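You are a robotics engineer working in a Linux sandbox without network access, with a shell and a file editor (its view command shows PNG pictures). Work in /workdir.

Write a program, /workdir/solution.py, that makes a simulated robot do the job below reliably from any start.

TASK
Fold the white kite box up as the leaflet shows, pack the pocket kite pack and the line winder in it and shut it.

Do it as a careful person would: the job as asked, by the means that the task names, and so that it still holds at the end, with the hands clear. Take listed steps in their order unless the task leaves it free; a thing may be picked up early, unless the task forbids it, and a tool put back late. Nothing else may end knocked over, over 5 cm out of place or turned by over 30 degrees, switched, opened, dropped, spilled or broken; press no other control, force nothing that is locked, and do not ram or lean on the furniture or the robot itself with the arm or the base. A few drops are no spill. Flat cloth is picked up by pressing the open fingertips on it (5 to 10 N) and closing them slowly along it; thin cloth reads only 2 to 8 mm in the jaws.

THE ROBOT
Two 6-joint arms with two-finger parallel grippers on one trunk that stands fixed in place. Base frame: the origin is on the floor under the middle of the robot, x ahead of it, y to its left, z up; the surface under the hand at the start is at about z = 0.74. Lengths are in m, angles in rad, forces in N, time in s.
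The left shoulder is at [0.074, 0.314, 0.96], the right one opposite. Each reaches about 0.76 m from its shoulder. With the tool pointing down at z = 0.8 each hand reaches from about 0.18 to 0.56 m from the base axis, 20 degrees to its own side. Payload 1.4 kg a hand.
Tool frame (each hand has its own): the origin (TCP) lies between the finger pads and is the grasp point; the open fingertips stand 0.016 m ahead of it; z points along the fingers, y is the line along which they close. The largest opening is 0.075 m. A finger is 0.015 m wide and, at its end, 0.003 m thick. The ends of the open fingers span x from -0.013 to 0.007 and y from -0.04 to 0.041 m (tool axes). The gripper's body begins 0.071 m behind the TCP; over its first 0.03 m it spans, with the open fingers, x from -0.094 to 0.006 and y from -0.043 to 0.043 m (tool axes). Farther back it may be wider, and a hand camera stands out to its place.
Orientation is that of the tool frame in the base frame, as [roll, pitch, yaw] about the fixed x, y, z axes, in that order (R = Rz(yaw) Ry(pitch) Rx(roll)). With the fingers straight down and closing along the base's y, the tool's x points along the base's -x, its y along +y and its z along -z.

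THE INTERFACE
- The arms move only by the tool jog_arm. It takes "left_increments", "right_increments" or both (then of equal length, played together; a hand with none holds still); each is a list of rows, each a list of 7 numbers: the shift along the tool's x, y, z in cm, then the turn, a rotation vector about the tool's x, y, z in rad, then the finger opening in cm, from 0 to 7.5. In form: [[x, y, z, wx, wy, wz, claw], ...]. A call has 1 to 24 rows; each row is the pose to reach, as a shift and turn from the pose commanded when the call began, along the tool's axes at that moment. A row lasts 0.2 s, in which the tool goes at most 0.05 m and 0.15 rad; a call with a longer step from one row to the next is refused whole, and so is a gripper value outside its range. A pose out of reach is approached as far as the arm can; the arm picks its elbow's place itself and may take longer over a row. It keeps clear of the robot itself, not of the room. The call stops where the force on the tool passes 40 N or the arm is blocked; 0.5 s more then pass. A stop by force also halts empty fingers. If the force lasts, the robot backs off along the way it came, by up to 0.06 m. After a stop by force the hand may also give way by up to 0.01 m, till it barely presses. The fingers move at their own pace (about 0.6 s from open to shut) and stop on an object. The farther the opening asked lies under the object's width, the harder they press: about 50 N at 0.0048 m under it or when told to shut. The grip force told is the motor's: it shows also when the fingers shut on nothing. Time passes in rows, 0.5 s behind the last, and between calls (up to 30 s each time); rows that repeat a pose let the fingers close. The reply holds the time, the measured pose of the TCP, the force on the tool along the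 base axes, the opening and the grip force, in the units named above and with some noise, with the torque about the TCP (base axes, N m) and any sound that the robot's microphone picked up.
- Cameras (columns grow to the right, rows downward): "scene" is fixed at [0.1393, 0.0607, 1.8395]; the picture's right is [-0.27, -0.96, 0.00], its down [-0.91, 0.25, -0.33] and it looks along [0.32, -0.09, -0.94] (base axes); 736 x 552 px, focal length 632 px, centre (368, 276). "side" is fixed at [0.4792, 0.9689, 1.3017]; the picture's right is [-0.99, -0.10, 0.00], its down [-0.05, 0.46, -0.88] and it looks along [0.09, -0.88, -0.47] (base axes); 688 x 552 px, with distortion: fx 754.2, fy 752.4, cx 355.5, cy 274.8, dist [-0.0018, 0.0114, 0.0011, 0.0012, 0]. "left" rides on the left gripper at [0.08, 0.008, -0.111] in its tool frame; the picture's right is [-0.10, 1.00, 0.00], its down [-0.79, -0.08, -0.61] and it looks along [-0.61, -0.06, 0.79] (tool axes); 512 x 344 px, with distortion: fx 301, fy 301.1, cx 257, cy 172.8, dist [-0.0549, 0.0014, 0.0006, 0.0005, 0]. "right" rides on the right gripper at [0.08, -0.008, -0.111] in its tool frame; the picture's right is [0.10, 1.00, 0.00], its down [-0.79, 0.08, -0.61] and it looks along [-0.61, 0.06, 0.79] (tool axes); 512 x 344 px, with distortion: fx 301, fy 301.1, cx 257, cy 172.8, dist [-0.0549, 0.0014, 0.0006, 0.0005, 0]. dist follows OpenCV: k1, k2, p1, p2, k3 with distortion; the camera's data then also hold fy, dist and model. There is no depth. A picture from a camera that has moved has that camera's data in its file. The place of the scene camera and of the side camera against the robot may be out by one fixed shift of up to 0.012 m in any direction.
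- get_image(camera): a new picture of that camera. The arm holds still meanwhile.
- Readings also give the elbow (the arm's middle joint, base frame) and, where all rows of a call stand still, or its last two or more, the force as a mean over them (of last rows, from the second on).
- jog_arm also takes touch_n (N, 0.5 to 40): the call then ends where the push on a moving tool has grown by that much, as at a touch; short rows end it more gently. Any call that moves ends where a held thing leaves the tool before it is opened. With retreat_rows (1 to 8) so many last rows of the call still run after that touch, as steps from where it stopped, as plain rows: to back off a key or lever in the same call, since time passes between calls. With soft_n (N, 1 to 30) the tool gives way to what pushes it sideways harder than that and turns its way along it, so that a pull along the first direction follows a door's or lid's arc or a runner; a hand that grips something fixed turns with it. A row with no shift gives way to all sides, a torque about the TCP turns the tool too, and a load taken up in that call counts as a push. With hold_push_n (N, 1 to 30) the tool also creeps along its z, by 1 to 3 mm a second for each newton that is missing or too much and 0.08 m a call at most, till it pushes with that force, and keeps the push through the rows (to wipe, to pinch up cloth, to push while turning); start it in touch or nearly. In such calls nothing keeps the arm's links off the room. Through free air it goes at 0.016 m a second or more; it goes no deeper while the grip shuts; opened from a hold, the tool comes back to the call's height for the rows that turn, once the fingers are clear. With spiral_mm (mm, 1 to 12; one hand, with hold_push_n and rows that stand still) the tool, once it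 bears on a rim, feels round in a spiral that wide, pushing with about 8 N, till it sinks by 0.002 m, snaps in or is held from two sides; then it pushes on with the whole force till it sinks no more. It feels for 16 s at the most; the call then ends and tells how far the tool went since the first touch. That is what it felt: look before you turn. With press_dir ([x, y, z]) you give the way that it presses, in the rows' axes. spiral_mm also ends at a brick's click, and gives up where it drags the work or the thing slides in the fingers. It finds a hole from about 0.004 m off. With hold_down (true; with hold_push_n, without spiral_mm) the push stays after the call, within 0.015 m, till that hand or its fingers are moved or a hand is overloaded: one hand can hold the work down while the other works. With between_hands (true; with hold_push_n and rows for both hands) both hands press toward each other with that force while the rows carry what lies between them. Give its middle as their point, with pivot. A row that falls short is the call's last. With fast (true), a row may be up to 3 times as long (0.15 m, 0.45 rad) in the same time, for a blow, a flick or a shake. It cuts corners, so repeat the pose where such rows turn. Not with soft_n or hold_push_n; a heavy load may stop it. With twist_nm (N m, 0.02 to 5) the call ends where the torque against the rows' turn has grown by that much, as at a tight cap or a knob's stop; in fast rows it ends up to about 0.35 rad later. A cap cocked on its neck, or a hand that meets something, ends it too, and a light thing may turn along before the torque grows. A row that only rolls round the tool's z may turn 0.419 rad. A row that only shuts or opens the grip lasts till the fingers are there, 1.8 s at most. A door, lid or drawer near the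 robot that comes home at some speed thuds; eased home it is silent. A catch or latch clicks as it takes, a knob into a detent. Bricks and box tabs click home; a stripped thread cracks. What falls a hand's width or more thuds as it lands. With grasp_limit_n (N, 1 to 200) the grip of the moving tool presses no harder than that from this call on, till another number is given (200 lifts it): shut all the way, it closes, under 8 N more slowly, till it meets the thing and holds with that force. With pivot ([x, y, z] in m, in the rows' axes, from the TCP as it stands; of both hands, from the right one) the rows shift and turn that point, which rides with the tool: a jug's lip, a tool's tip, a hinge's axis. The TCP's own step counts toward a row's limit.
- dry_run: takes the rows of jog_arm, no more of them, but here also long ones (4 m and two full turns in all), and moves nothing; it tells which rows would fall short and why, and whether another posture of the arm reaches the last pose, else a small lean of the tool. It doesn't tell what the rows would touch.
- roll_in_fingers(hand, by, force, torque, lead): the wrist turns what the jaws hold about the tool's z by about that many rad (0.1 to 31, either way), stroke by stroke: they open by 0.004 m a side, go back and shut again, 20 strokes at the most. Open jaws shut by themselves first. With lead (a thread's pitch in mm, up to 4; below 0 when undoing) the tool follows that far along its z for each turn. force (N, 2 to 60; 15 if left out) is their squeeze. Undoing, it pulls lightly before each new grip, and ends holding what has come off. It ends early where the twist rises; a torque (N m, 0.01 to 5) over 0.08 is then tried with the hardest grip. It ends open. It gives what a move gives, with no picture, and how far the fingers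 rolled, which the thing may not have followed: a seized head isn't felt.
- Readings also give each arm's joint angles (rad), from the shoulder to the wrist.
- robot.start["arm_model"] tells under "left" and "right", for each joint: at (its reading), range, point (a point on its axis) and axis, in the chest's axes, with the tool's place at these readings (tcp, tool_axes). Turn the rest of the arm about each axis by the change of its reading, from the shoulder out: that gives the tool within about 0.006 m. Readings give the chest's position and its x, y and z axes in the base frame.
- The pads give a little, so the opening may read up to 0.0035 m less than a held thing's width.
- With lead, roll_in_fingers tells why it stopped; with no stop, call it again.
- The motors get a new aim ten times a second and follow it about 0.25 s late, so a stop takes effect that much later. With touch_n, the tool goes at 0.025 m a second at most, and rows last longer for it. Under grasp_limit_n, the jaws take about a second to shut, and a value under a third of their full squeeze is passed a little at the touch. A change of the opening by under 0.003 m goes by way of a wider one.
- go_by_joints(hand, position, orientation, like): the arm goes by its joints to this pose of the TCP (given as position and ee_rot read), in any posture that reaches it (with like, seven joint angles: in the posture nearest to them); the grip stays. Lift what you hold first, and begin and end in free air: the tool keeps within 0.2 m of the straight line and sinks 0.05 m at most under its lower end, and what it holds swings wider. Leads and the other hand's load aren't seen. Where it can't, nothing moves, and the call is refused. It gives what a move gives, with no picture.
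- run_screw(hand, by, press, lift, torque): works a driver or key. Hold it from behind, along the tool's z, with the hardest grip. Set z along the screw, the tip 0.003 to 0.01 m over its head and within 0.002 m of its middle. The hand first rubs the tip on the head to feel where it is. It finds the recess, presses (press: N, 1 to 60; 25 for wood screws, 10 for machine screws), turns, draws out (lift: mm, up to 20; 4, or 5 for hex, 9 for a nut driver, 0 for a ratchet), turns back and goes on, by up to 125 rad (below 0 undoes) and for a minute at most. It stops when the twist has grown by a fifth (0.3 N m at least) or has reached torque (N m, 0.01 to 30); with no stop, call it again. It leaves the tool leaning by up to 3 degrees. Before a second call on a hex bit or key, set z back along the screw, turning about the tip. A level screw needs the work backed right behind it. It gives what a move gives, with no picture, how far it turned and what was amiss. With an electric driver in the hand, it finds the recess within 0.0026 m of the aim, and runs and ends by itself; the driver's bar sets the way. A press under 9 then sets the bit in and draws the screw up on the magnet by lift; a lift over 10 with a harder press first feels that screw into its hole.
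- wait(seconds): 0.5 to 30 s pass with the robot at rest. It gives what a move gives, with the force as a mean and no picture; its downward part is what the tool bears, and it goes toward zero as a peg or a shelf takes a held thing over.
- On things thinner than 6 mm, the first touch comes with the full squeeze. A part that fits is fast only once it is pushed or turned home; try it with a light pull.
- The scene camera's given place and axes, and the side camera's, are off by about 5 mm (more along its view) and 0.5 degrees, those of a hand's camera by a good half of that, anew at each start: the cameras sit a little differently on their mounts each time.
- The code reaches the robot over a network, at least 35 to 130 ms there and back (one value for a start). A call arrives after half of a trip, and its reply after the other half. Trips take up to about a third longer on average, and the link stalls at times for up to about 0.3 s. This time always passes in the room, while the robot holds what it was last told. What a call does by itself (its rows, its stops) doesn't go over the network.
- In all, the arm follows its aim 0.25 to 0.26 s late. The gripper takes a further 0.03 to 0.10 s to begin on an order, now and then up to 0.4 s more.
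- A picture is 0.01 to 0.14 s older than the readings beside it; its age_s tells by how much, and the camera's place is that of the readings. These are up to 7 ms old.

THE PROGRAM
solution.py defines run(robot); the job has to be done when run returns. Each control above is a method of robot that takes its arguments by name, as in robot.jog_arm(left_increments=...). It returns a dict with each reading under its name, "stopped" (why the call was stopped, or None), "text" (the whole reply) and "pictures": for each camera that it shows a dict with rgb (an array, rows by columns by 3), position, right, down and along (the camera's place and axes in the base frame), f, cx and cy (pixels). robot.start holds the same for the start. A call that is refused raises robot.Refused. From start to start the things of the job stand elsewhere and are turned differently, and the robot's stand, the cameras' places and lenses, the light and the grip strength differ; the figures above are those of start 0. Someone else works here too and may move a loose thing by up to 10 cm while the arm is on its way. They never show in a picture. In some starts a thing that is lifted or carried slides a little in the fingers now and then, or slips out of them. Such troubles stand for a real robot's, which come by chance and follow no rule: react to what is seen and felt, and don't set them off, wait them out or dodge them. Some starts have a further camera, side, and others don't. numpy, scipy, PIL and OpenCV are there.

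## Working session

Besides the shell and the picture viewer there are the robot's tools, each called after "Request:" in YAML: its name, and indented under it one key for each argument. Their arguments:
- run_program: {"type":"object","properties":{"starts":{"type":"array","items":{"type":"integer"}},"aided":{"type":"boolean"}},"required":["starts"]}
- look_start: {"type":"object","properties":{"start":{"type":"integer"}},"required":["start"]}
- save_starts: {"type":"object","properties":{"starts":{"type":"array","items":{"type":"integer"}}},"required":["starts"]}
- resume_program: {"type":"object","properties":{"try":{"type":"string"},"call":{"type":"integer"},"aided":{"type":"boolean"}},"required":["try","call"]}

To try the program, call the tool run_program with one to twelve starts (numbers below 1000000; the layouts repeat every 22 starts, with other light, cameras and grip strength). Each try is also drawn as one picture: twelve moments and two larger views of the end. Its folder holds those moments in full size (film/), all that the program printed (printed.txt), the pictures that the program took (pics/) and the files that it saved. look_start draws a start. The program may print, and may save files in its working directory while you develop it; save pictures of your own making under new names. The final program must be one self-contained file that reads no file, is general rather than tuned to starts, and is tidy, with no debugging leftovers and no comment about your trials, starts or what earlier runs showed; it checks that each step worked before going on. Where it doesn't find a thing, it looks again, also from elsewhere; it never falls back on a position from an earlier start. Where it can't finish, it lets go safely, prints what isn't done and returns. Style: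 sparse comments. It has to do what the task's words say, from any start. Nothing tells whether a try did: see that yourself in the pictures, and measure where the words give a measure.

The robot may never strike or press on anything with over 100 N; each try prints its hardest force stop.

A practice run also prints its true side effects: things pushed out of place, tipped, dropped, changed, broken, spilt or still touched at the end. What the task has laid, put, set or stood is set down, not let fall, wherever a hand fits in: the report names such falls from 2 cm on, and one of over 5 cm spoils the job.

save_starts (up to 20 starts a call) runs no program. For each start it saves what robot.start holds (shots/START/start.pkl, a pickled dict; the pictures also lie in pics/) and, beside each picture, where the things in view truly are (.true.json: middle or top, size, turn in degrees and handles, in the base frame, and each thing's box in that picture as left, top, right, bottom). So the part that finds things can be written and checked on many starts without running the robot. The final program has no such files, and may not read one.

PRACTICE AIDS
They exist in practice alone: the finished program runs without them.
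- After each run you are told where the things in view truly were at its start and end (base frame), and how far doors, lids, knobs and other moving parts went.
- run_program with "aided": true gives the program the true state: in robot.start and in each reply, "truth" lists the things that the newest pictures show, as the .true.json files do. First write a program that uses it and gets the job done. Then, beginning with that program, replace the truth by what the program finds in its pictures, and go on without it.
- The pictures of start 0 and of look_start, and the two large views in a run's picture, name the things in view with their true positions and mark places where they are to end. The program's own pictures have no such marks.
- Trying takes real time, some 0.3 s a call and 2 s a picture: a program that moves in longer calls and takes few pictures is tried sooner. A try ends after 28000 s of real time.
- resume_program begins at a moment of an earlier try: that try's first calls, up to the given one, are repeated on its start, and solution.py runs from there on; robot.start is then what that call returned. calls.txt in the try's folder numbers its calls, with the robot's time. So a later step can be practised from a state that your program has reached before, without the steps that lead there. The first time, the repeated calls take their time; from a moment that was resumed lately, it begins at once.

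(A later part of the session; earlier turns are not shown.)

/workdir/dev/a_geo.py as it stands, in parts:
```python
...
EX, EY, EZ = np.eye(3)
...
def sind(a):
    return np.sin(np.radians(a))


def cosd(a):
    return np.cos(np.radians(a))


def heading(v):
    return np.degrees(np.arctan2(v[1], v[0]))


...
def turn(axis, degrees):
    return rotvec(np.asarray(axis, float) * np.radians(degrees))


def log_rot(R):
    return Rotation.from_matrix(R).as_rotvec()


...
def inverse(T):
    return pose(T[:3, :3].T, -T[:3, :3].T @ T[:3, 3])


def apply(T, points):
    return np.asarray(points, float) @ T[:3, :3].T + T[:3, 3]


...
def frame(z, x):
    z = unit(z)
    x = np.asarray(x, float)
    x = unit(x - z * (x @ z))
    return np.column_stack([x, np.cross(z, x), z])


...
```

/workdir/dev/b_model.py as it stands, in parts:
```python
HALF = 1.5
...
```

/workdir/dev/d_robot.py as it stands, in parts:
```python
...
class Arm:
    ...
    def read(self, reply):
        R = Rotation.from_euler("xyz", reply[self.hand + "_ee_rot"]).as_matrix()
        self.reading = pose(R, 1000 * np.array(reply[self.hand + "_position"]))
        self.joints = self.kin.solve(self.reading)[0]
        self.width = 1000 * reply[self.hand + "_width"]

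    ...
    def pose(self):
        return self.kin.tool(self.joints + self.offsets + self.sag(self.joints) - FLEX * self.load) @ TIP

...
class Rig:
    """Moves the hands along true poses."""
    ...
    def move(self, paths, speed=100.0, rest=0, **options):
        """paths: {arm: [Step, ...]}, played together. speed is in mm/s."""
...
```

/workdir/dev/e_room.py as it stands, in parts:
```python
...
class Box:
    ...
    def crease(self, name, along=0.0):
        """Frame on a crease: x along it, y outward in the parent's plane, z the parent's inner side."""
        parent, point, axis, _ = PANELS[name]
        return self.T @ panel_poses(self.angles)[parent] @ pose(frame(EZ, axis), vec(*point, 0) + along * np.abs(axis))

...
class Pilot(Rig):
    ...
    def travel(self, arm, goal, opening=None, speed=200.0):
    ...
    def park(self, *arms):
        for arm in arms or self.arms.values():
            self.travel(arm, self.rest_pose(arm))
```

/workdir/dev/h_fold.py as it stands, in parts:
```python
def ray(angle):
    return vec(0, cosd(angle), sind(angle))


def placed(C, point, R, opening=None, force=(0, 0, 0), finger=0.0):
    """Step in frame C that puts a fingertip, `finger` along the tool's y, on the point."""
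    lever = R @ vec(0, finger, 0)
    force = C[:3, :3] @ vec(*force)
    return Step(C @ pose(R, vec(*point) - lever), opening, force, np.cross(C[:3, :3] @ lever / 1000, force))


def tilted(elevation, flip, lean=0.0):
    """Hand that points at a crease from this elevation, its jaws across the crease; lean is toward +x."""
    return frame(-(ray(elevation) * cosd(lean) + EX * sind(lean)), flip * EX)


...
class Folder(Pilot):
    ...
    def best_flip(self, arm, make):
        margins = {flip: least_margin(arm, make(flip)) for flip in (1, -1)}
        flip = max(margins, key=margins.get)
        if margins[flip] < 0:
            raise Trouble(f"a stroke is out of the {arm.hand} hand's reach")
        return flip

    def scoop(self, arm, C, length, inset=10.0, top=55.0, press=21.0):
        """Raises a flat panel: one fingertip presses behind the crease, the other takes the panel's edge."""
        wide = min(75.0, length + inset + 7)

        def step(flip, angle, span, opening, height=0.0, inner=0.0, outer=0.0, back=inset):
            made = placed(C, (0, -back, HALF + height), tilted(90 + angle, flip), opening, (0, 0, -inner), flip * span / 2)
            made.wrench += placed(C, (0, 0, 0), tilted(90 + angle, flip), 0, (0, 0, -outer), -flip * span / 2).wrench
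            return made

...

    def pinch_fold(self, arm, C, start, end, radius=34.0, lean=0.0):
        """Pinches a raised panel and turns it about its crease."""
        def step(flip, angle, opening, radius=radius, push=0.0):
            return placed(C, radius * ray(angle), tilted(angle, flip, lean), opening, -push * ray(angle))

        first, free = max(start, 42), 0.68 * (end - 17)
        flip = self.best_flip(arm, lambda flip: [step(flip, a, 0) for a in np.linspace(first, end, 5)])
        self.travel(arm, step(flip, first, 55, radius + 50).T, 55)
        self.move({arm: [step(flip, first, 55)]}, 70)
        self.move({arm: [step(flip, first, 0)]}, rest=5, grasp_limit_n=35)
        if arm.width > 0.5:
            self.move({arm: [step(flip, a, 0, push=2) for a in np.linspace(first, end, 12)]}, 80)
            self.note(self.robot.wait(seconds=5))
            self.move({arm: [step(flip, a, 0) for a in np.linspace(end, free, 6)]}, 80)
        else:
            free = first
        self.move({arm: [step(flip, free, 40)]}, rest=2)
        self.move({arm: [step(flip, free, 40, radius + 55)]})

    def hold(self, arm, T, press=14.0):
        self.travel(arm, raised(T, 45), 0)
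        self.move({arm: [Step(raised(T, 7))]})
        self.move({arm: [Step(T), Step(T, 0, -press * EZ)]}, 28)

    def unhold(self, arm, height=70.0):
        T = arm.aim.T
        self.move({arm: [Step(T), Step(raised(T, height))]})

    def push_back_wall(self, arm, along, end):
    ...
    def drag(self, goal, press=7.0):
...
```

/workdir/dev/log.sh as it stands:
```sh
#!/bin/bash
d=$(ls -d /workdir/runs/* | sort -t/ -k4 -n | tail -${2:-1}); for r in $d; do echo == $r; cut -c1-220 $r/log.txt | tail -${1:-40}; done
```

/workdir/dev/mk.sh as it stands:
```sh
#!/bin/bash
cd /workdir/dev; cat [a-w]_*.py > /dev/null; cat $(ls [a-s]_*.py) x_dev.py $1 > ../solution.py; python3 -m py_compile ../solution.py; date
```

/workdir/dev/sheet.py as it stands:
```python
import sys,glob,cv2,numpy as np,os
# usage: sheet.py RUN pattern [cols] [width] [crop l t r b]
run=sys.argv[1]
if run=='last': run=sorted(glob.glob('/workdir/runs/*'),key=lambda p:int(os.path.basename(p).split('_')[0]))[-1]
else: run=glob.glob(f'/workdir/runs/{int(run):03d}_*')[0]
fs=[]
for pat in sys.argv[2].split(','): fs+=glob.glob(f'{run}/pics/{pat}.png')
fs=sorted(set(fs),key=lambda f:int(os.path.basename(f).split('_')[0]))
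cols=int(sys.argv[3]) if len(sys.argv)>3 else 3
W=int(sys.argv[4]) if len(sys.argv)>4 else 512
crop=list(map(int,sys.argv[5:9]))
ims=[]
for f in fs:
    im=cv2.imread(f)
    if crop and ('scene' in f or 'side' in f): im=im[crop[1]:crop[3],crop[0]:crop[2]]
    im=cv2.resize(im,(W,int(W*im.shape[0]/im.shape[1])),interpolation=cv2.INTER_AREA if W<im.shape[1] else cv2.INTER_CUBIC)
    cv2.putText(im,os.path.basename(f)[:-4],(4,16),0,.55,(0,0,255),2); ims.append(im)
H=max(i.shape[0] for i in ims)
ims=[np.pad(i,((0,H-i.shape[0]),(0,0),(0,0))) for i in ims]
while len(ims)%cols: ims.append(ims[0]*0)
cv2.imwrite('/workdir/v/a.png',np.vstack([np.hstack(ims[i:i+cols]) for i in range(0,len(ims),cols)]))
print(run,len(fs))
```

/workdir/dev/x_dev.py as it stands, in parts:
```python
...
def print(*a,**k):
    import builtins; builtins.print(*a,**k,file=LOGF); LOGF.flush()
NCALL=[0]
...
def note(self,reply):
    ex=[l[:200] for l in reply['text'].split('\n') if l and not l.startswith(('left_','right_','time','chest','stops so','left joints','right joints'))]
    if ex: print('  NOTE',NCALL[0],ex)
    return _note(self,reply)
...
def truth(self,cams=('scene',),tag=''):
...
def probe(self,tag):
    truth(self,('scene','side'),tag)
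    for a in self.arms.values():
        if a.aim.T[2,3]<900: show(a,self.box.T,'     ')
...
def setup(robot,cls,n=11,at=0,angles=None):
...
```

```bash
cd /workdir/dev && sed -i 's/def pinch_fold(self, arm, C, start, end, radius=34.0, lean=0.0)/def pinch_fold(self, arm, C, start, end, lean=0.0, radius=34.0)/; s/top=55.0/top=52.0/' h_fold.py && cat > e1.py <<'E'
def run(robot):
    job,L,R=setup(robot,Folder,at=29)
    goal=pose(turn(EZ,160),(425,85,740))
    for i in range(6):
        D=inverse(goal)@job.box.T
        if np.linalg.norm(D[:2,3])<15 and abs(heading(D[:3,0]))<5: break
        job.drag(goal); truth(job,tag='dragged')
    job.park(); truth(job,tag='A')
    print(job.scoop(L,job.box.crease('front',45),58.8)); job.probe('scooped')
    job.pinch_fold(L,job.box.crease('front',30),22,152,-20); job.probe('front')
    print(job.scoop(L,job.box.crease('back',103),56)); job.probe('scooped')
    job.hold(L,job.box.T@pose(frame((0,sind(25),-cosd(25)),EX),(30,-15,3))); job.probe('hold')
    job.push_back_wall(R,0,138); job.unhold(L); job.park(); job.probe('back')
E
./mk.sh e1.py
```

```text
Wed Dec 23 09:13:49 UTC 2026
```

Request:
resume_program:
  try: "023_start11"
  call: 29
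  aided: true

```text
start 11: the program ran to its end; ended at 159 s after 63 calls; force stops 0; side effects: none; picture: runs/024_start11/film.png
truly, at the start (base frame, m): white kite box middle [0.427, 0.127, 0.741], turned -88.0 degrees; pocket kite pack middle [0.482, 0.465, 0.749], turned -140.0 degrees; white kite box inside top [0.431, 0.127, 0.743], turned -88.0 degrees; line winder middle [0.51, -0.203, 0.748], turned 90.0 degrees; white kite box left inner wall middle [0.419, 0.315, 0.741], turned to 0.0 degrees (shut 90.0, open 0.0); white kite box left wall top middle [0.421, 0.282, 0.741], turned to 0.0 degrees (shut 90.0, open 0.0); white kite box left front ear middle [0.338, 0.238, 0.741], turned to -0.0 degrees (shut 90.0, open 0.0); white kite box left outer wall middle [0.422, 0.25, 0.741], turned to -0.0 degrees (shut 90.0, open 0.0); white kite box right inner wall middle [0.435, -0.061, 0.741], turned to 0.0 degrees (shut 90.0, open 0.0)
truly, at the end (base frame, m): white kite box middle [0.389, 0.052, 0.742], turned 177.0 degrees; pocket kite pack middle [0.482, 0.465, 0.749], turned -140.0 degrees; white kite box inside top [0.389, 0.048, 0.743], turned 177.0 degrees; line winder middle [0.511, -0.243, 0.748], turned 109.0 degrees; white kite box tuck flap middle [0.376, -0.199, 0.742], turned to 0.0 degrees (shut 90.0, open 0.0); white kite box right front ear middle [0.278, 0.141, 0.75], turned to 0.1 degrees (shut 90.0, open 0.0); white kite box front wall middle [0.393, 0.137, 0.75], turned to 17.3 degrees (shut 90.0, open 0.0); white kite box lid middle [0.38, -0.118, 0.742], turned to -0.0 degrees (shut 90.0, open 0.0); white kite box right lid wing middle [0.276, -0.113, 0.742], turned to 0.2 degrees (shut 90.0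, open 0.0); white kite box left lid wing middle [0.483, -0.124, 0.742], turned to 0.1 degrees (shut 90.0, open 0.0); white kite box left front ear middle [0.508, 0.13, 0.75], turned to 0.2 degrees (shut 90.0, open 0.0); white kite box right outer wall middle [0.266, 0.059, 0.738], turned to -6.9 degrees (shut 90.0, open 0.0); white kite box back wall middle [0.384, -0.034, 0.742], turned to 0.0 degrees (shut 90.0, open 0.0); white kite box right wall top middle [0.234, 0.06, 0.734], turned to 0.1 degrees (shut 90.0, open 0.0); white kite box right back ear middle [0.27, -0.026, 0.741], turned to -1.3 degrees (shut 90.0, open 0.0); white kite box right inner wall middle [0.202, 0.062, 0.73], turned to -0.0 degrees (shut 90.0, open 0.0)
truly, parts that move: white kite box left inner wall turns from 90 (shut) to 0 (open) degrees: 0 at the start, 0 to 0.2 on the way, 0 at the end; white kite box left wall top turns from 90 (shut) to 0 (open) degrees: 0 at the start, -0.1 to 0.1 on the way, 0.1 at the end; white kite box left front ear turns from 90 (shut) to 0 (open) degrees: -0 at the start, -0 to 0.3 on the way, 0.2 at the end; white kite box left outer wall turns from 90 (shut) to 0 (open) degrees: -0 at the start, -0.4 to 0.3 on the way, 0 at the end; white kite box right inner wall turns from 90 (shut) to 0 (open) degrees: 0 at the start, 0 to 0 on the way, -0 at the end; white kite box left back ear turns from 90 (shut) to 0 (open) degrees: 0 at the start, 0 to 0.3 on the way, 0.2 at the end; white kite box front wall turns from 90 (shut) to 0 (open) degrees: 0 at the start, 0 to 28.2 on the way, 17.3 at the end; white kite box left lid wing turns from 90 (shut) to 0 (open) degrees: 0 at the start, 0 to 0.2 on the way, 0.1 at the end
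```

```bash
/workdir/dev/log.sh 50
```

```text
== /workdir/runs/024_start11
33  [413.0, 109.0] -176 
40 dragged [420.0, 85.0] 164 
43 A [420.0, 85.0] 164 
False
52 scooped [419.0, 85.0] 164 front=17
      l tip [ 44.7 -86.   90.4] aim [ 44.  -85.6  92. ] F [0.  0.  0.2] w 74.6
  NOTE 57 ['stopped in row 15 (left hand): the held thing left the tool; the commanded pose is now the measured one']
63 front [401.0, 36.0] 166 front=17
      l tip [  24.7 -109.4   92.1] aim [  22.5 -106.6   90.5] F [-0.5  1.5  0. ] w 40.0
False
72 scooped [389.0, 59.0] 177 front=17 o+=-7
      l tip [105.3  84.2  94.3] aim [104.2  86.5  91.9] F [-0.2  2.3 -0.5] w 75.0
77 hold [389.0, 53.0] 177 front=17 o+=-7
      l tip [ 26.  -30.8   8.7] aim [ 30.3 -21.    3. ] F [ -1.    3.6 -20.1] w 0.7
82 under [389.0, 53.0] 177 front=17 o+=-7
      l tip [ 26.1 -30.8   8.6] aim [ 30.3 -21.    3. ] F [ -1.1   3.8 -20.1] w 0.5
      r tip [ 1.3 76.3 42.1] aim [ 0.  85.  35.2] F [-1.  -1.1 -0.4] w 0.0
85 pushed [389.0, 53.0] 177 front=17 o+=-7
      l tip [ 26.1 -30.7   8.6] aim [ 30.3 -21.    3. ] F [ -1.    3.7 -20. ] w 0.5
      r tip [ 4.7 22.8 21.7] aim [-0.  28.  32.6] F [-1.1 -1.2 -0.1] w 0.0
92 back [389.0, 52.0] 177 front=17 o+=-7
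```

View /workdir/runs/024_start11/film.png

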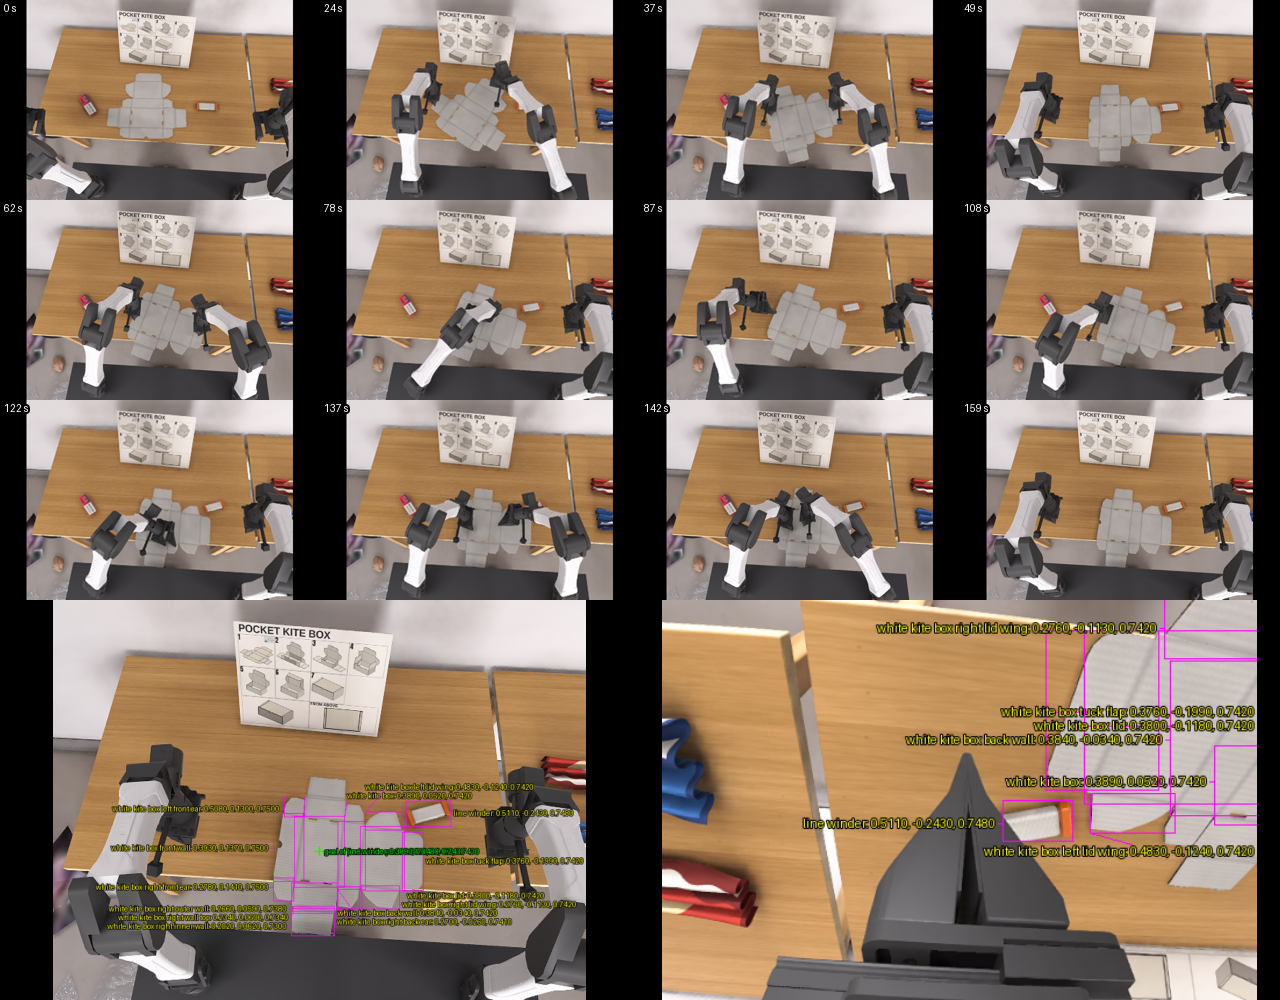

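```bash
cd /workdir; sed -n 40,75p runs/024_start11/calls.txt | cut -c1-200; cat runs/024_start11/printed.txt | head
```

```text
40 61.7 s get_image
41 63.8 s jog_arm
42 65.9 s jog_arm
43 66.2 s get_image
44 68.3 s jog_arm
45 69.4 s jog_arm
46 72.3 s jog_arm
47 74.4 s jog_arm
48 77.9 s jog_arm
49 79.5 s jog_arm
50 80.8 s jog_arm
51 81.0 s get_image
52 81.1 s get_image
53 86.7 s jog_arm
54 87.5 s jog_arm
55 89.2 s jog_arm
56 92.8 s jog_arm
57 96.5 s jog_arm
58 102.2 s wait
59 106.2 s jog_arm
60 107.7 s jog_arm
61 109.0 s jog_arm
62 109.2 s get_image
63 109.3 s get_image
64 111.4 s jog_arm
65 112.5 s jog_arm
66 115.4 s jog_arm
67 117.6 s jog_arm
68 120.7 s jog_arm
69 122.3 s jog_arm
70 123.6 s jog_arm
71 123.7 s get_image
72 123.9 s get_image
73 125.4 s jog_arm
74 126.5 s jog_arm
75 128.7 s jog_arm
```

```bash
cd /workdir/dev && cat >> x_dev.py <<'E'
WATCH={'arms':[],'cams':(),'C':None}
_play=Rig.play
def play(self,rows,**o):
    r=_play(self,rows,**o)
    if WATCH['arms']:
        if WATCH['cams']: truth(self,WATCH['cams'])
        for a in WATCH['arms']:
            if a in rows:
                B=WATCH['C'] if WATCH['C'] is not None else self.box.T
                P=inverse(B)@a.pose; A=inverse(B)@a.aim.T
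                f=lambda T: [apply(T,(0,s*a.width/2,0)) for s in (1,-1)]
                print('   ',NCALL[0],a.hand[0],'w',round(a.width,1),'tips',*f(P),'err',P[:3,3]-A[:3,3],'rot',np.degrees(log_rot(P[:3,:3]@A[:3,:3].T)),'F',B[:3,:3].T@a.force)
    return r
Rig.play=play
E
cat > e1.py <<'E'
def run(robot):
    job,L,R=setup(robot,Folder,at=43)
    C=job.box.crease('front',45)
    WATCH.update(arms=[L],cams=('left',),C=C)
    mv=job.move
    def split(paths,*a,**k):
        p=paths[L]
        if len(p)==7:
            for q in (p[:2],p[2:4],p[4:]): mv({L:q},*a,**k)
        else: return mv(paths,*a,**k)
    job.move=split
    print(job.scoop(L,C,58.8)); job.probe('scooped')
E
./mk.sh e1.py
```

```text
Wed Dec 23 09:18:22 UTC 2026
```

Request:
resume_program:
  try: "024_start11"
  call: 43
  aided: true

```text
start 11: the program ran to its end; ended at 95 s after 33 calls; force stops 1, the hardest at 40 N; side effects: none; picture: runs/025_start11/film.png
truly, at the start (base frame, m): white kite box middle [0.427, 0.127, 0.741], turned -88.0 degrees; pocket kite pack middle [0.482, 0.465, 0.749], turned -140.0 degrees; white kite box inside top [0.431, 0.127, 0.743], turned -88.0 degrees; line winder middle [0.51, -0.203, 0.748], turned 90.0 degrees; white kite box left inner wall middle [0.419, 0.315, 0.741], turned to 0.0 degrees (shut 90.0, open 0.0); white kite box left wall top middle [0.421, 0.282, 0.741], turned to 0.0 degrees (shut 90.0, open 0.0); white kite box left front ear middle [0.338, 0.238, 0.741], turned to -0.0 degrees (shut 90.0, open 0.0); white kite box left outer wall middle [0.422, 0.25, 0.741], turned to -0.0 degrees (shut 90.0, open 0.0); white kite box right inner wall middle [0.435, -0.061, 0.741], turned to 0.0 degrees (shut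 90.0, open 0.0)
truly, at the end (base frame, m): white kite box middle [0.42, 0.085, 0.742], turned 164.0 degrees; pocket kite pack middle [0.482, 0.465, 0.749], turned -140.0 degrees; white kite box inside top [0.419, 0.081, 0.743], turned 164.0 degrees; line winder middle [0.506, -0.227, 0.748], turned 104.0 degrees; white kite box front wall middle [0.444, 0.166, 0.75], turned to 17.7 degrees (shut 90.0, open 0.0); white kite box right front ear middle [0.334, 0.197, 0.75], turned to 0.1 degrees (shut 90.0, open 0.0); white kite box right outer wall middle [0.302, 0.12, 0.742], turned to 0.4 degrees (shut 90.0, open 0.0); white kite box right wall top middle [0.271, 0.129, 0.742], turned to 0.2 degrees (shut 90.0, open 0.0); white kite box left front ear middle [0.554, 0.133, 0.75], turned to 0.2 degrees (shut 90.0, open 0.0); white kite box right inner wall middle [0.24, 0.138, 0.742], turned to -0.0 degrees (shut 90.0, open 0.0); white kite box back wall middle [0.396, 0.002, 0.742], turned to -0.0 degrees (shut 90.0, open 0.0); white kite box right back ear middle [0.286, 0.036, 0.742], turned to 0.1 degrees (shut 90.0, open 0.0); white kite box left outer wall middle [0.538, 0.05, 0.742], turned to 0.1 degrees (shut 90.0, open 0.0); white kite box left wall top middle [0.57, 0.041, 0.742], turned to -0.1 degrees (shut 90.0, open 0.0); white kite box left back ear middle [0.507, -0.029, 0.742], turned to 0.2 degrees (shut 90.0, open 0.0); white kite box left inner wall middle [0.601, 0.032, 0.742], turned to 0.0 degrees (shut 90.0, open 0.0)
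truly, parts that move: white kite box left inner wall turns from 90 (shut) to 0 (open) degrees: 0 at the start, 0 to 0.1 on the way, 0 at the end; white kite box left wall top turns from 90 (shut) to 0 (open) degrees: 0 at the start, -0.1 to 0 on the way, -0.1 at the end; white kite box left front ear turns from 90 (shut) to 0 (open) degrees: -0 at the start, -0 to 0.2 on the way, 0.2 at the end; white kite box left outer wall turns from 90 (shut) to 0 (open) degrees: -0 at the start, -0 to 0.1 on the way, 0.1 at the end; white kite box right inner wall turns from 90 (shut) to 0 (open) degrees: 0 at the start, 0 to 0 on the way, -0 at the end; white kite box right front ear turns from 90 (shut) to 0 (open) degrees: 0.1 at the start, 0.1 to 0.1 on the way, 0.1 at the end; white kite box front wall turns from 90 (shut) to 0 (open) degrees: 0 at the start, 0 to 32.8 on the way, 17.7 at the end; white kite box tuck flap turns from 90 (shut) to 0 (open) degrees: -0 at the start, -0 to -0 on the way, 0 at the end
```

```bash
cd /workdir; dev/log.sh 50; python3 dev/sheet.py last '*left*' 4 1400
```

```text
== /workdir/runs/025_start11
47  [420.0, 85.0] 164 
49  [420.0, 85.0] 164 
    49 l w 74.8 tips [-78.1 171.5 152.7] [-63.   98.3 154.4] err [-2.5 -0.8 -1.2] rot [-0.4  0.4  0.4] F [ 0.9 -0.2  0.2]
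51  [420.0, 85.0] 164 
    51 l w 74.8 tips [-37.6 134.2 109.5] [-28.9  59.9 111.5] err [-1.  -0.9 -1. ] rot [ 0.   0.4 -0.1] F [ 0.1 -0.  -0. ]
53  [420.0, 85.0] 164 
    53 l w 74.8 tips [-0.5 65.7 38.5] [-0.4 -9.1 41.9] err [-0.4  0.8  0.3] rot [-0.   0.2  0.1] F [ 0.1 -0.4 -0.1]
55  [420.0, 85.0] 164 
    55 l w 74.8 tips [-2.4 65.4 50.6] [-2.4 -9.3 53.8] err [-2.4  0.6 -2.7] rot [-0.   0.9  0. ] F [-0.5 -0.2  2.1]
57  [420.0, 85.0] 164 
    57 l w 74.8 tips [ 2.2 65.2 41.3] [ 2.2 -9.5 44.8] err [2.2 0.4 3.2] rot [-0.2 -0.8  0.1] F [ 0.5 -0.4 -2.4]
59  [420.0, 85.0] 164 
    59 l w 74.8 tips [-0.  64.4  8.1] [ -0.  -10.3  11.6] err [-0.  -0.4  1. ] rot [-0.2 -0.2  0. ] F [ 0.2 -0.  -1.2]
61  [420.0, 85.0] 164 
    61 l w 74.5 tips [-0.  65.6  2.6] [-0.1 -8.9  5.4] err [-0.1  0.9  4.4] rot [ 0.9  0.2 -0.1] F [ -0.3   1.3 -26. ]
63  [420.0, 88.0] 164 
    63 l w 66.5 tips [-0.5 59.3  2.4] [-0.7 -7.2  5.1] err [-0.6  1.7  4.1] rot [ 0.7  0.2 -0.2] F [ -0.1   0.5 -25. ]
65  [420.0, 88.0] 164 front=17
    65 l w 65.6 tips [ 0.9 56.2 20.1] [ 0.7 -8.   6.5] err [ 0.8 -0.3  4.3] rot [-1.1  0.7 -0. ] F [ -1.   -0.3 -21.1]
67  [420.0, 88.0] 164 front=33
    67 l w 63.7 tips [-1.1 49.2 34.6] [-1.3 -8.2  6.9] err [-1.2 -2.   4.7] rot [-1.2  0.6  0.1] F [  0.7   0.4 -23.1]
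  NOTE 68 ['stopped in row 6 (left hand): the force on the tool passed its limit at 40 N (the readings are from after the stop); the commanded pose is now the measured one']
69  [420.0, 88.0] 164 front=18
    69 l w 50.0 tips [-6.8 38.6 39.7] [-7.9  0.9  6.9] err [0. 0. 0.] rot [0. 0. 0.] F [0. 0. 0.]
72  [420.0, 85.0] 164 front=18
    72 l w 74.6 tips [ 3.6 40.3 66.9] [ 5.1 -9.4 11.3] err [ 4.3 -3.8 -5.1] rot [-1.6 -1.1  0.5] F [-0.6 -0.3  1.2]
74  [420.0, 85.0] 164 front=18
    74 l w 74.6 tips [  2.4  55.8 108.2] [ 4.4 -3.  62.4] err [ 3.4 -2.5 -5.2] rot [-1.8 -1.6  0.7] F [-0.2  0.   0.6]
True
76 scooped [420.0, 85.0] 164 front=18
      l tip [ 41.6 -82.9  86.8] aim [ 45.  -85.3  92. ] F [ 0.2 -0.   0.6] w 74.6
/workdir/runs/025_start11 13
```

View /workdir/v/a.png

```text
read_image /workdir/v/a.png failed: ret.returncode=1, ret.stderr=b'convert: the picture is 5600x3760 pixels; each side may be at most 4096\n'
```

```bash
cd /workdir; cat dev/sheet.py; ls runs/025_start11/pics | tr '\n' ' '; python3 dev/sheet.py last '*06[1-9]_left*,*07[0-2]_left*' 3 460
```

```text
import sys,glob,cv2,numpy as np,os
# usage: sheet.py RUN pattern [cols] [width] [crop l t r b]
run=sys.argv[1]
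if run=='last': run=sorted(glob.glob('/workdir/runs/*'),key=lambda p:int(os.path.basename(p).split('_')[0]))[-1]
else: run=glob.glob(f'/workdir/runs/{int(run):03d}_*')[0]
fs=[]
for pat in sys.argv[2].split(','): fs+=glob.glob(f'{run}/pics/{pat}.png')
fs=sorted(set(fs),key=lambda f:int(os.path.basename(f).split('_')[0]))
cols=int(sys.argv[3]) if len(sys.argv)>3 else 3
W=int(sys.argv[4]) if len(sys.argv)>4 else 512
crop=list(map(int,sys.argv[5:9]))
ims=[]
for f in fs:
    im=cv2.imread(f)
    if crop and ('scene' in f or 'side' in f): im=im[crop[1]:crop[3],crop[0]:crop[2]]
    im=cv2.resize(im,(W,int(W*im.shape[0]/im.shape[1])),interpolation=cv2.INTER_AREA if W<im.shape[1] else cv2.INTER_CUBIC)
    cv2.putText(im,os.path.basename(f)[:-4],(4,16),0,.55,(0,0,255),2); ims.append(im)
H=max(i.shape[0] for i in ims)
ims=[np.pad(i,((0,H-i.shape[0]),(0,0),(0,0))) for i in ims]
while len(ims)%cols: ims.append(ims[0]*0)
cv2.imwrite('/workdir/v/a.png',np.vstack([np.hstack(ims[i:i+cols]) for i in range(0,len(ims),cols)]))
print(run,len(fs))
055_scene.json 055_scene.png 058_scene.json 058_scene.png 059_side.json 059_side.png 061_left.json 061_left.png 063_left.json 063_left.png 065_left.json 065_left.png 068_left.json 068_left.png 070_left.json 070_left.png 072_left.json 072_left.png 075_left.json 075_left.png 077_left.json 077_left.png 079_left.json 079_left.png 082_left.json 082_left.png 084_left.json 084_left.png 088_left.json 088_left.png 090_left.json 090_left.png 091_scene.json 091_scene.png 092_side.json 092_side.png /workdir/runs/025_start11 6
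```

```bash
cd /workdir; python3 dev/sheet.py last '07[5-9]_left,08?_left' 3 460
```

```text
/workdir/runs/025_start11 6
```

View /workdir/v/a.png

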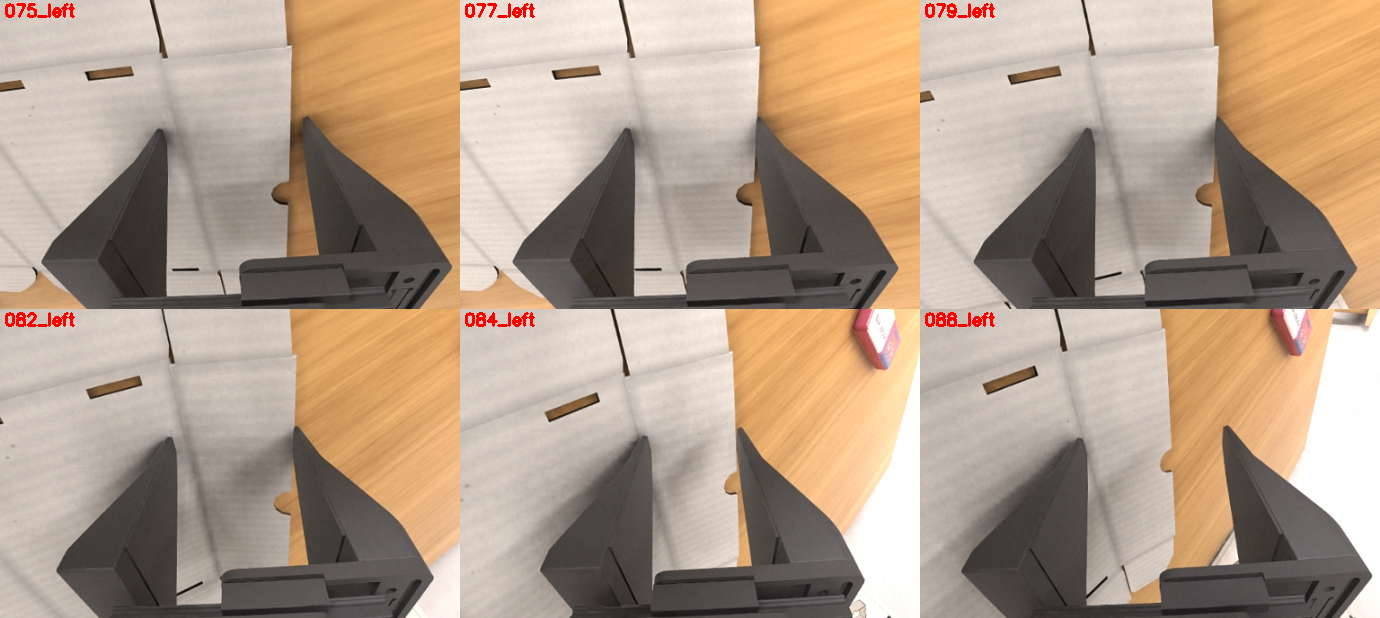

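```bash
cd /workdir/dev && python3 - <<'E'
s=open('h_fold.py').read()
a=s.index('    def scoop('); b=s.index('    def pinch_fold(')
s=s[:a]+'''    def scoop(self, arm, C, length, tops, end=None, inset=9.0, press=16.0):
        """Raises a flat panel: one fingertip presses behind the crease while the other takes the panel's edge,
        rocks it up and comes back for a deeper hold. With end, the panel is then clamped and bent that far."""
        wide = min(75.0, length + inset + 7)

        def step(flip, angle, span, opening, back, height=0.0, inner=press, outer=0.0):
            made = placed(C, (0, -back, HALF + height), tilted(90 + angle, flip), opening, (0, 0, -inner), flip * span / 2)
            made.wrench += placed(C, (0, 0, 0), tilted(90 + angle, flip), 0, (0, 0, -outer), -flip * span / 2).wrench
            return made

        def bend(flip, angle, opening=0, radius=14.0, push=4.0):
            return placed(C, radius * ray(angle), tilted(angle, flip), opening, -push * ray(angle))

        flip = self.best_flip(arm, lambda flip: [step(flip, a, 60, 0, inset) for a in (0, max(tops))]
                              + ([bend(flip, end)] if end else []))
        self.travel(arm, step(flip, -2.5, wide, wide, inset, 40).T, wide)
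        self.move({arm: [step(flip, -2.5, wide, wide, inset, 9, 0)]})
        self.move({arm: [step(flip, -3, wide, wide, inset, 0, 0), step(flip, -3, wide, wide, inset, outer=3)]}, 28)
        back, span = inset, length + inset
        for k, top in enumerate(tops):
            if k:
                self.move({arm: [step(flip, -2, wide, wide, back)]})
            self.move({arm: [step(flip, -3, span, 0, back, outer=2)]}, 25, rest=5, grasp_limit_n=12)
            span, back = arm.width, max(3, back - 3)
            if span < 12:
                break
            self.move({arm: [step(flip, a, span - 4 * a / top, 0, back) for a in np.linspace(0, top, 5)[1:]]}, rest=10 * k)
            span = (length + back) * (0.95 - 0.25 * k)
            self.move({arm: [step(flip, top, wide, wide, back, inner=0.7 * press)]}, 60)
        if end:
            self.move({arm: [step(flip, -2, wide, wide, back)]})
            self.move({arm: [step(flip, -2, w, w, 2.5) for w in (40, 30, 20, 10)] + [step(flip, 0, 3, 0, 2)]}, 40, rest=4, grasp_limit_n=20)
            self.move({arm: [bend(flip, 90, 12, 3, 2), bend(flip, 90, 12, push=0)]})
            self.move({arm: [bend(flip, 90, push=0)]}, rest=4, grasp_limit_n=35)
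            self.move({arm: [bend(flip, a) for a in np.linspace(90, end, 7)]}, rest=12)
            self.move({arm: [bend(flip, a, push=0) for a in np.linspace(end, 95, 5)]})
            self.move({arm: [bend(flip, 95, 30, push=0), bend(flip, 92, 30, 90, 0)]})
        else:
            self.move({arm: [step(flip, top, wide, wide, back, 15, 0), step(flip, top, wide, wide, 0, 65, 0)]})

'''+s[b:]
open('h_fold.py','w').write(s)
E
cat > e1.py <<'E'
def run(robot):
    job,L,R=setup(robot,Folder,at=43)
    C=job.box.crease('front',45)
    WATCH.update(arms=[L],cams=('left',),C=C)
    job.scoop(L,C,58.8,(28,48),145); job.probe('scooped')
E
./mk.sh e1.py
```

```text
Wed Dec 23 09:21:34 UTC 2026
```

Request:
resume_program:
  try: "024_start11"
  call: 43
  aided: true

```text
start 11: the program ran to its end; ended at 114 s after 41 calls; force stops 0; side effects: none; picture: runs/026_start11/film.png
truly, at the start (base frame, m): white kite box middle [0.427, 0.127, 0.741], turned -88.0 degrees; pocket kite pack middle [0.482, 0.465, 0.749], turned -140.0 degrees; white kite box inside top [0.431, 0.127, 0.743], turned -88.0 degrees; line winder middle [0.51, -0.203, 0.748], turned 90.0 degrees; white kite box left inner wall middle [0.419, 0.315, 0.741], turned to 0.0 degrees (shut 90.0, open 0.0); white kite box left wall top middle [0.421, 0.282, 0.741], turned to 0.0 degrees (shut 90.0, open 0.0); white kite box left front ear middle [0.338, 0.238, 0.741], turned to -0.0 degrees (shut 90.0, open 0.0); white kite box left outer wall middle [0.422, 0.25, 0.741], turned to -0.0 degrees (shut 90.0, open 0.0); white kite box right inner wall middle [0.435, -0.061, 0.741], turned to 0.0 degrees (shut 90.0, open 0.0)
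truly, at the end (base frame, m): white kite box middle [0.421, 0.093, 0.742], turned 164.0 degrees; pocket kite pack middle [0.482, 0.465, 0.749], turned -140.0 degrees; white kite box inside top [0.42, 0.089, 0.743], turned 164.0 degrees; line winder middle [0.506, -0.227, 0.748], turned 104.0 degrees; white kite box front wall middle [0.438, 0.151, 0.771], turned to 81.9 degrees (shut 90.0, open 0.0); white kite box right front ear middle [0.328, 0.185, 0.769], turned to -5.3 degrees (shut 90.0, open 0.0); white kite box right outer wall middle [0.303, 0.128, 0.742], turned to -0.2 degrees (shut 90.0, open 0.0); white kite box right wall top middle [0.271, 0.137, 0.741], turned to 0.1 degrees (shut 90.0, open 0.0); white kite box back wall middle [0.397, 0.01, 0.742], turned to 0.0 degrees (shut 90.0, open 0.0); white kite box left front ear middle [0.549, 0.121, 0.769], turned to -5.3 degrees (shut 90.0, open 0.0); white kite box right back ear middle [0.287, 0.044, 0.742], turned to 0.4 degrees (shut 90.0, open 0.0); white kite box right inner wall middle [0.24, 0.146, 0.741], turned to -0.0 degrees (shut 90.0, open 0.0); white kite box left outer wall middle [0.539, 0.059, 0.742], turned to -0.0 degrees (shut 90.0, open 0.0); white kite box left back ear middle [0.508, -0.02, 0.742], turned to 0.4 degrees (shut 90.0, open 0.0); white kite box left wall top middle [0.571, 0.049, 0.742], turned to -0.0 degrees (shut 90.0, open 0.0); white kite box lid middle [0.373, -0.071, 0.742], turned to 0.1 degrees (shut 90.0, open 0.0)
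truly, parts that move: white kite box left inner wall turns from 90 (shut) to 0 (open) degrees: 0 at the start, 0 to 0.1 on the way, 0 at the end; white kite box left wall top turns from 90 (shut) to 0 (open) degrees: 0 at the start, -0.1 to 0 on the way, -0 at the end; white kite box left front ear turns from 90 (shut) to 0 (open) degrees: -0 at the start, -18.3 to 0.3 on the way, -5.3 at the end; white kite box left outer wall turns from 90 (shut) to 0 (open) degrees: -0 at the start, -0 to 0.4 on the way, -0 at the end; white kite box right inner wall turns from 90 (shut) to 0 (open) degrees: 0 at the start, 0 to 0 on the way, -0 at the end; white kite box right front ear turns from 90 (shut) to 0 (open) degrees: 0.1 at the start, -18.3 to 0.1 on the way, -5.3 at the end; white kite box tuck flap turns from 90 (shut) to 0 (open) degrees: 0 at the start, 0 to 0 on the way, 0 at the end; white kite box front wall turns from 90 (shut) to 0 (open) degrees: -0 at the start, -0 to 144.8 on the way, 81.9 at the end
```

```bash
cd /workdir; dev/log.sh 40
```

```text
== /workdir/runs/026_start11
47  [420.0, 85.0] 164 
49  [420.0, 85.0] 164 
    49 l w 74.8 tips [-2.2 65.7 36.9] [-2.  -9.1 40.2] err [-2.1 -0.1 -1.3] rot [-0.   0.2  0.1] F [ 0.9 -0.1 -0.2]
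51  [420.0, 85.0] 164 
    51 l w 74.8 tips [-0.2 63.8  6.8] [ -0.1 -10.9  10.4] err [-0.2 -1.9 -0.3] rot [-0.3 -0.1  0.1] F [ 0.1 -0.  -0.4]
53  [420.0, 85.0] 164 
    53 l w 74.4 tips [ 1.1 65.6  2.8] [ 1.3 -8.8  5.5] err [1.2 0.  4.6] rot [0.9 0.1 0.1] F [ -0.7   1.3 -20.5]
55  [420.0, 88.0] 164 
    55 l w 66.0 tips [ 0.1 59.4  2.4] [ 0.1 -6.5  5. ] err [0.1 1.6 4. ] rot [ 0.8 -0.  -0. ] F [  0.3   0.3 -20.2]
57  [421.0, 88.0] 164 front=11
    57 l w 39.8 tips [-1.  33.  23.9] [-0.7 -2.6  6. ] err [-0.9 -6.2 -1.1] rot [-1.3  0.1  0.5] F [  0.6   0.6 -15.6]
59  [421.0, 89.0] 164 front=11
    59 l w 74.2 tips [-0.4 63.4 42.2] [-0.3 -1.4  6.1] err [-0.4  4.   5.1] rot [ 1.2 -0.1  0. ] F [-0.4  0.2 -8.3]
61  [421.0, 89.0] 164 front=11
    61 l w 74.6 tips [ 1.4 73.6  3.8] [ 0.8 -1.   5.1] err [1.1 4.9 4.2] rot [ 1.1 -0.4 -0.4] F [ -0.    0.4 -15.4]
63  [421.0, 90.0] 164 front=11
    63 l w 59.5 tips [ 1.1 60.3  2.7] [0.9 0.8 5.2] err [1.  5.8 4.1] rot [ 0.6 -0.3 -0.1] F [  0.   -1.2 -18.2]
65  [421.0, 88.0] 164 front=62
    65 l w 53.8 tips [-1.  35.6 48.9] [-1.1  0.1  8.4] err [-1.   2.3  6.5] rot [0.7 0.5 0.3] F [  0.3  -0.1 -16.8]
67  [421.0, 88.0] 164 front=31
    67 l w 74.0 tips [ 0.4 49.7 63.9] [-0.5  2.1  7.3] err [-0.1  3.9  6.3] rot [ 2.   0.2 -0.8] F [ 0.1  0.3 -7.8]
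69  [421.0, 88.0] 164 front=26
    69 l w 74.6 tips [-0.3 77.6  4.4] [-0.4  3.   5.3] err [-0.3  5.9  4.6] rot [ 1.3 -0.2 -0. ] F [  0.3   0.3 -15.8]
71  [421.0, 89.0] 164 front=30
    71 l w 51.8 tips [-0.8 54.4 10.2] [-0.3  2.9  5.7] err [-0.5 29.2  6.4] rot [5.1 0.6 0.6] F [  0.1  -5.6 -18.1]
73  [412.0, 59.0] 163 front=35
    73 l w 35.4 tips [-1.1 21.1 15.4] [ -1.1 -14.3  14.9] err [-1.1  3.4  1.1] rot [0.9 0.3 0.1] F [-0. -0. -0.]
75  [413.0, 58.0] 163 front=74
    75 l w 6.1 tips [ -0.4 -12.5  38.2] [ -0.4 -18.6  38.8] err [ -0.4 -15.5  24.5] rot [-4.8  0.4  0.5] F [ 1.1  0.6 -5.5]
78  [431.0, 111.0] 162 front=145 fe+=-18 fe-=-18
    78 l w 2.9 tips [ 2.1 -3.  25.6] [ 2.1 -4.6 23.1] err [ 2.1  7.7 16.3] rot [ 1.7  0.2 -0.2] F [ 0.3  0.5 -6.6]
80  [429.0, 110.0] 161 front=101 fe+=-5 fe-=-5
    80 l w 2.8 tips [ 4.1 20.8 40.4] [ 4.  18.  39.9] err [ 4.  20.6 26.2] rot [ 5.5 -0.5 -2.1] F [-0.8 -0.8 -5.5]
82  [421.0, 93.0] 164 front=82 fe+=-5 fe-=-5
    82 l w 29.8 tips [-0.8 11.1 88.9] [ -1.  -18.7  87.9] err [-0.9 -0.7 -1.6] rot [-0.1  0.  -0.4] F [0.6 0.2 0.2]
84 scooped [421.0, 93.0] 164 front=82 fe+=-5 fe-=-5
      l tip [ 44.6 -44.7  89.9] aim [ 43.8 -45.4  91.4] F [-0.6 -0.2  0.2] w 29.8
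```

```bash
cd /workdir/dev && python3 - <<'E'
s=open('h_fold.py').read()
a=s.index('    def scoop('); b=s.index('    def pinch_fold(')
s=s[:a]+'''    def scoop(self, arm, C, length, top=48.0, inset=9.0, press=17.0):
        """Raises a flat panel: one fingertip presses behind the crease while the other takes the panel's edge,
        rocks it up a little and comes back for a deeper hold."""
        wide = min(75.0, length + inset + 7)

        def step(flip, angle, span, opening, back, height=0.0, inner=press, outer=0.0):
            made = placed(C, (0, -back, HALF + height), tilted(90 + angle, flip), opening, (0, 0, -inner), flip * span / 2)
            made.wrench += placed(C, (0, 0, 0), tilted(90 + angle, flip), 0, (0, 0, -outer), -flip * span / 2).wrench
            return made

        flip = self.best_flip(arm, lambda flip: [step(flip, a, 60, 0, inset) for a in (0, top)])
        self.travel(arm, step(flip, -2.5, wide, wide, inset, 40).T, wide)
        self.move({arm: [step(flip, -2.5, wide, wide, inset, 9, 0)]})
        self.move({arm: [step(flip, -3, wide, wide, inset, 0, 0), step(flip, -3, wide, wide, inset, outer=3)]}, 28)
        for angle, back in ((22, inset), (top, 6), (top, 5)):
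            if back < inset:
                self.move({arm: [step(flip, -3, wide, wide, back, outer=2)]})
            self.move({arm: [step(flip, -3, length + back - 1, 0, back, outer=2)]}, 25, rest=5, grasp_limit_n=14)
            span = arm.width
            held = span > length - 14
            if held:
                self.move({arm: [step(flip, a, span - a / 12, 0, back - a / 16) for a in np.linspace(0, angle, 4)[1:]]})
                held = arm.width > span - 12
            if held and angle == top:
                self.note(self.robot.wait(seconds=3))
            self.move({arm: [step(flip, angle, wide, wide, 5, inner=0.6 * press)]}, 60)
            if held and angle == top:
                break
        self.move({arm: [step(flip, top, wide, wide, 5, 15, 0), step(flip, top, wide, wide, 0, 65, 0)]})
        return held

'''+s[b:]
open('h_fold.py','w').write(s)
E
cat > e1.py <<'E'
def run(robot):
    job,L,R=setup(robot,Folder,at=43)
    C=job.box.crease('front',45)
    print(job.scoop(L,C,58.8)); job.probe('scooped')
    WATCH.update(arms=[L,R],cams=('scene',),C=C)
    job.pinch_fold(L,job.box.crease('front',30),22,152,-20); job.probe('front')
    C=job.box.crease('back',103); WATCH.update(C=C,cams=('left',))
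    print(job.scoop(L,C,56)); job.probe('scooped')
E
./mk.sh e1.py
```

```text
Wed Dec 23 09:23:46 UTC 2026
```

Request:
resume_program:
  try: "024_start11"
  call: 43
  aided: true

```text
start 11: the program ran to its end; ended at 156 s after 68 calls; force stops 0; side effects: none; picture: runs/027_start11/film.png
truly, at the start (base frame, m): white kite box middle [0.427, 0.127, 0.741], turned -88.0 degrees; pocket kite pack middle [0.482, 0.465, 0.749], turned -140.0 degrees; white kite box inside top [0.431, 0.127, 0.743], turned -88.0 degrees; line winder middle [0.51, -0.203, 0.748], turned 90.0 degrees; white kite box left inner wall middle [0.419, 0.315, 0.741], turned to 0.0 degrees (shut 90.0, open 0.0); white kite box left wall top middle [0.421, 0.282, 0.741], turned to 0.0 degrees (shut 90.0, open 0.0); white kite box left front ear middle [0.338, 0.238, 0.741], turned to -0.0 degrees (shut 90.0, open 0.0); white kite box left outer wall middle [0.422, 0.25, 0.741], turned to -0.0 degrees (shut 90.0, open 0.0); white kite box right inner wall middle [0.435, -0.061, 0.741], turned to 0.0 degrees (shut 90.0, open 0.0)
truly, at the end (base frame, m): white kite box middle [0.427, 0.097, 0.742], turned 162.0 degrees; pocket kite pack middle [0.482, 0.465, 0.749], turned -140.0 degrees; line winder middle [0.506, -0.227, 0.748], turned 104.0 degrees; white kite box right back ear middle [0.292, 0.054, 0.751], turned to 0.6 degrees (shut 90.0, open 0.0); white kite box right lid wing middle [0.278, -0.027, 0.781], turned to -0.3 degrees (shut 90.0, open 0.0); white kite box right outer wall middle [0.31, 0.135, 0.742], turned to -0.0 degrees (shut 90.0, open 0.0); white kite box right wall top middle [0.279, 0.145, 0.742], turned to 0.1 degrees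 (shut 90.0, open 0.0); white kite box back wall middle [0.401, 0.017, 0.752], turned to 20.8 degrees (shut 90.0, open 0.0); white kite box right inner wall middle [0.248, 0.155, 0.742], turned to -0.0 degrees (shut 90.0, open 0.0); white kite box right front ear middle [0.337, 0.192, 0.771], turned to -9.7 degrees (shut 90.0, open 0.0); white kite box lid middle [0.377, -0.059, 0.781], turned to -0.1 degrees (shut 90.0, open 0.0); white kite box front wall middle [0.445, 0.153, 0.772], turned to 85.6 degrees (shut 90.0, open 0.0); white kite box tuck flap middle [0.353, -0.131, 0.808], turned to 0.0 degrees (shut 90.0, open 0.0); white kite box left lid wing middle [0.475, -0.091, 0.781], turned to 0.2 degrees (shut 90.0, open 0.0); white kite box left back ear middle [0.511, -0.017, 0.751], turned to 0.2 degrees (shut 90.0, open 0.0); white kite box left outer wall middle [0.544, 0.059, 0.742], turned to 0.1 degrees (shut 90.0, open 0.0)
truly, parts that move: white kite box left inner wall turns from 90 (shut) to 0 (open) degrees: 0 at the start, 0 to 0.1 on the way, 0 at the end; white kite box left wall top turns from 90 (shut) to 0 (open) degrees: 0 at the start, -0.1 to 0 on the way, -0 at the end; white kite box left front ear turns from 90 (shut) to 0 (open) degrees: -0 at the start, -24.1 to 0.3 on the way, -9.7 at the end; white kite box left outer wall turns from 90 (shut) to 0 (open) degrees: -0 at the start, -0 to 0.4 on the way, 0.1 at the end; white kite box right inner wall turns from 90 (shut) to 0 (open) degrees: 0 at the start, 0 to 0 on the way, -0 at the end; white kite box right front ear turns from 90 (shut) to 0 (open) degrees: 0.1 at the start, -24.1 to 0.1 on the way, -9.7 at the end; white kite box tuck flap turns from 90 (shut) to 0 (open) degrees: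 0 at the start, 0 to 0 on the way, 0 at the end; white kite box front wall turns from 90 (shut) to 0 (open) degrees: -0 at the start, -0 to 146.9 on the way, 85.6 at the end
```

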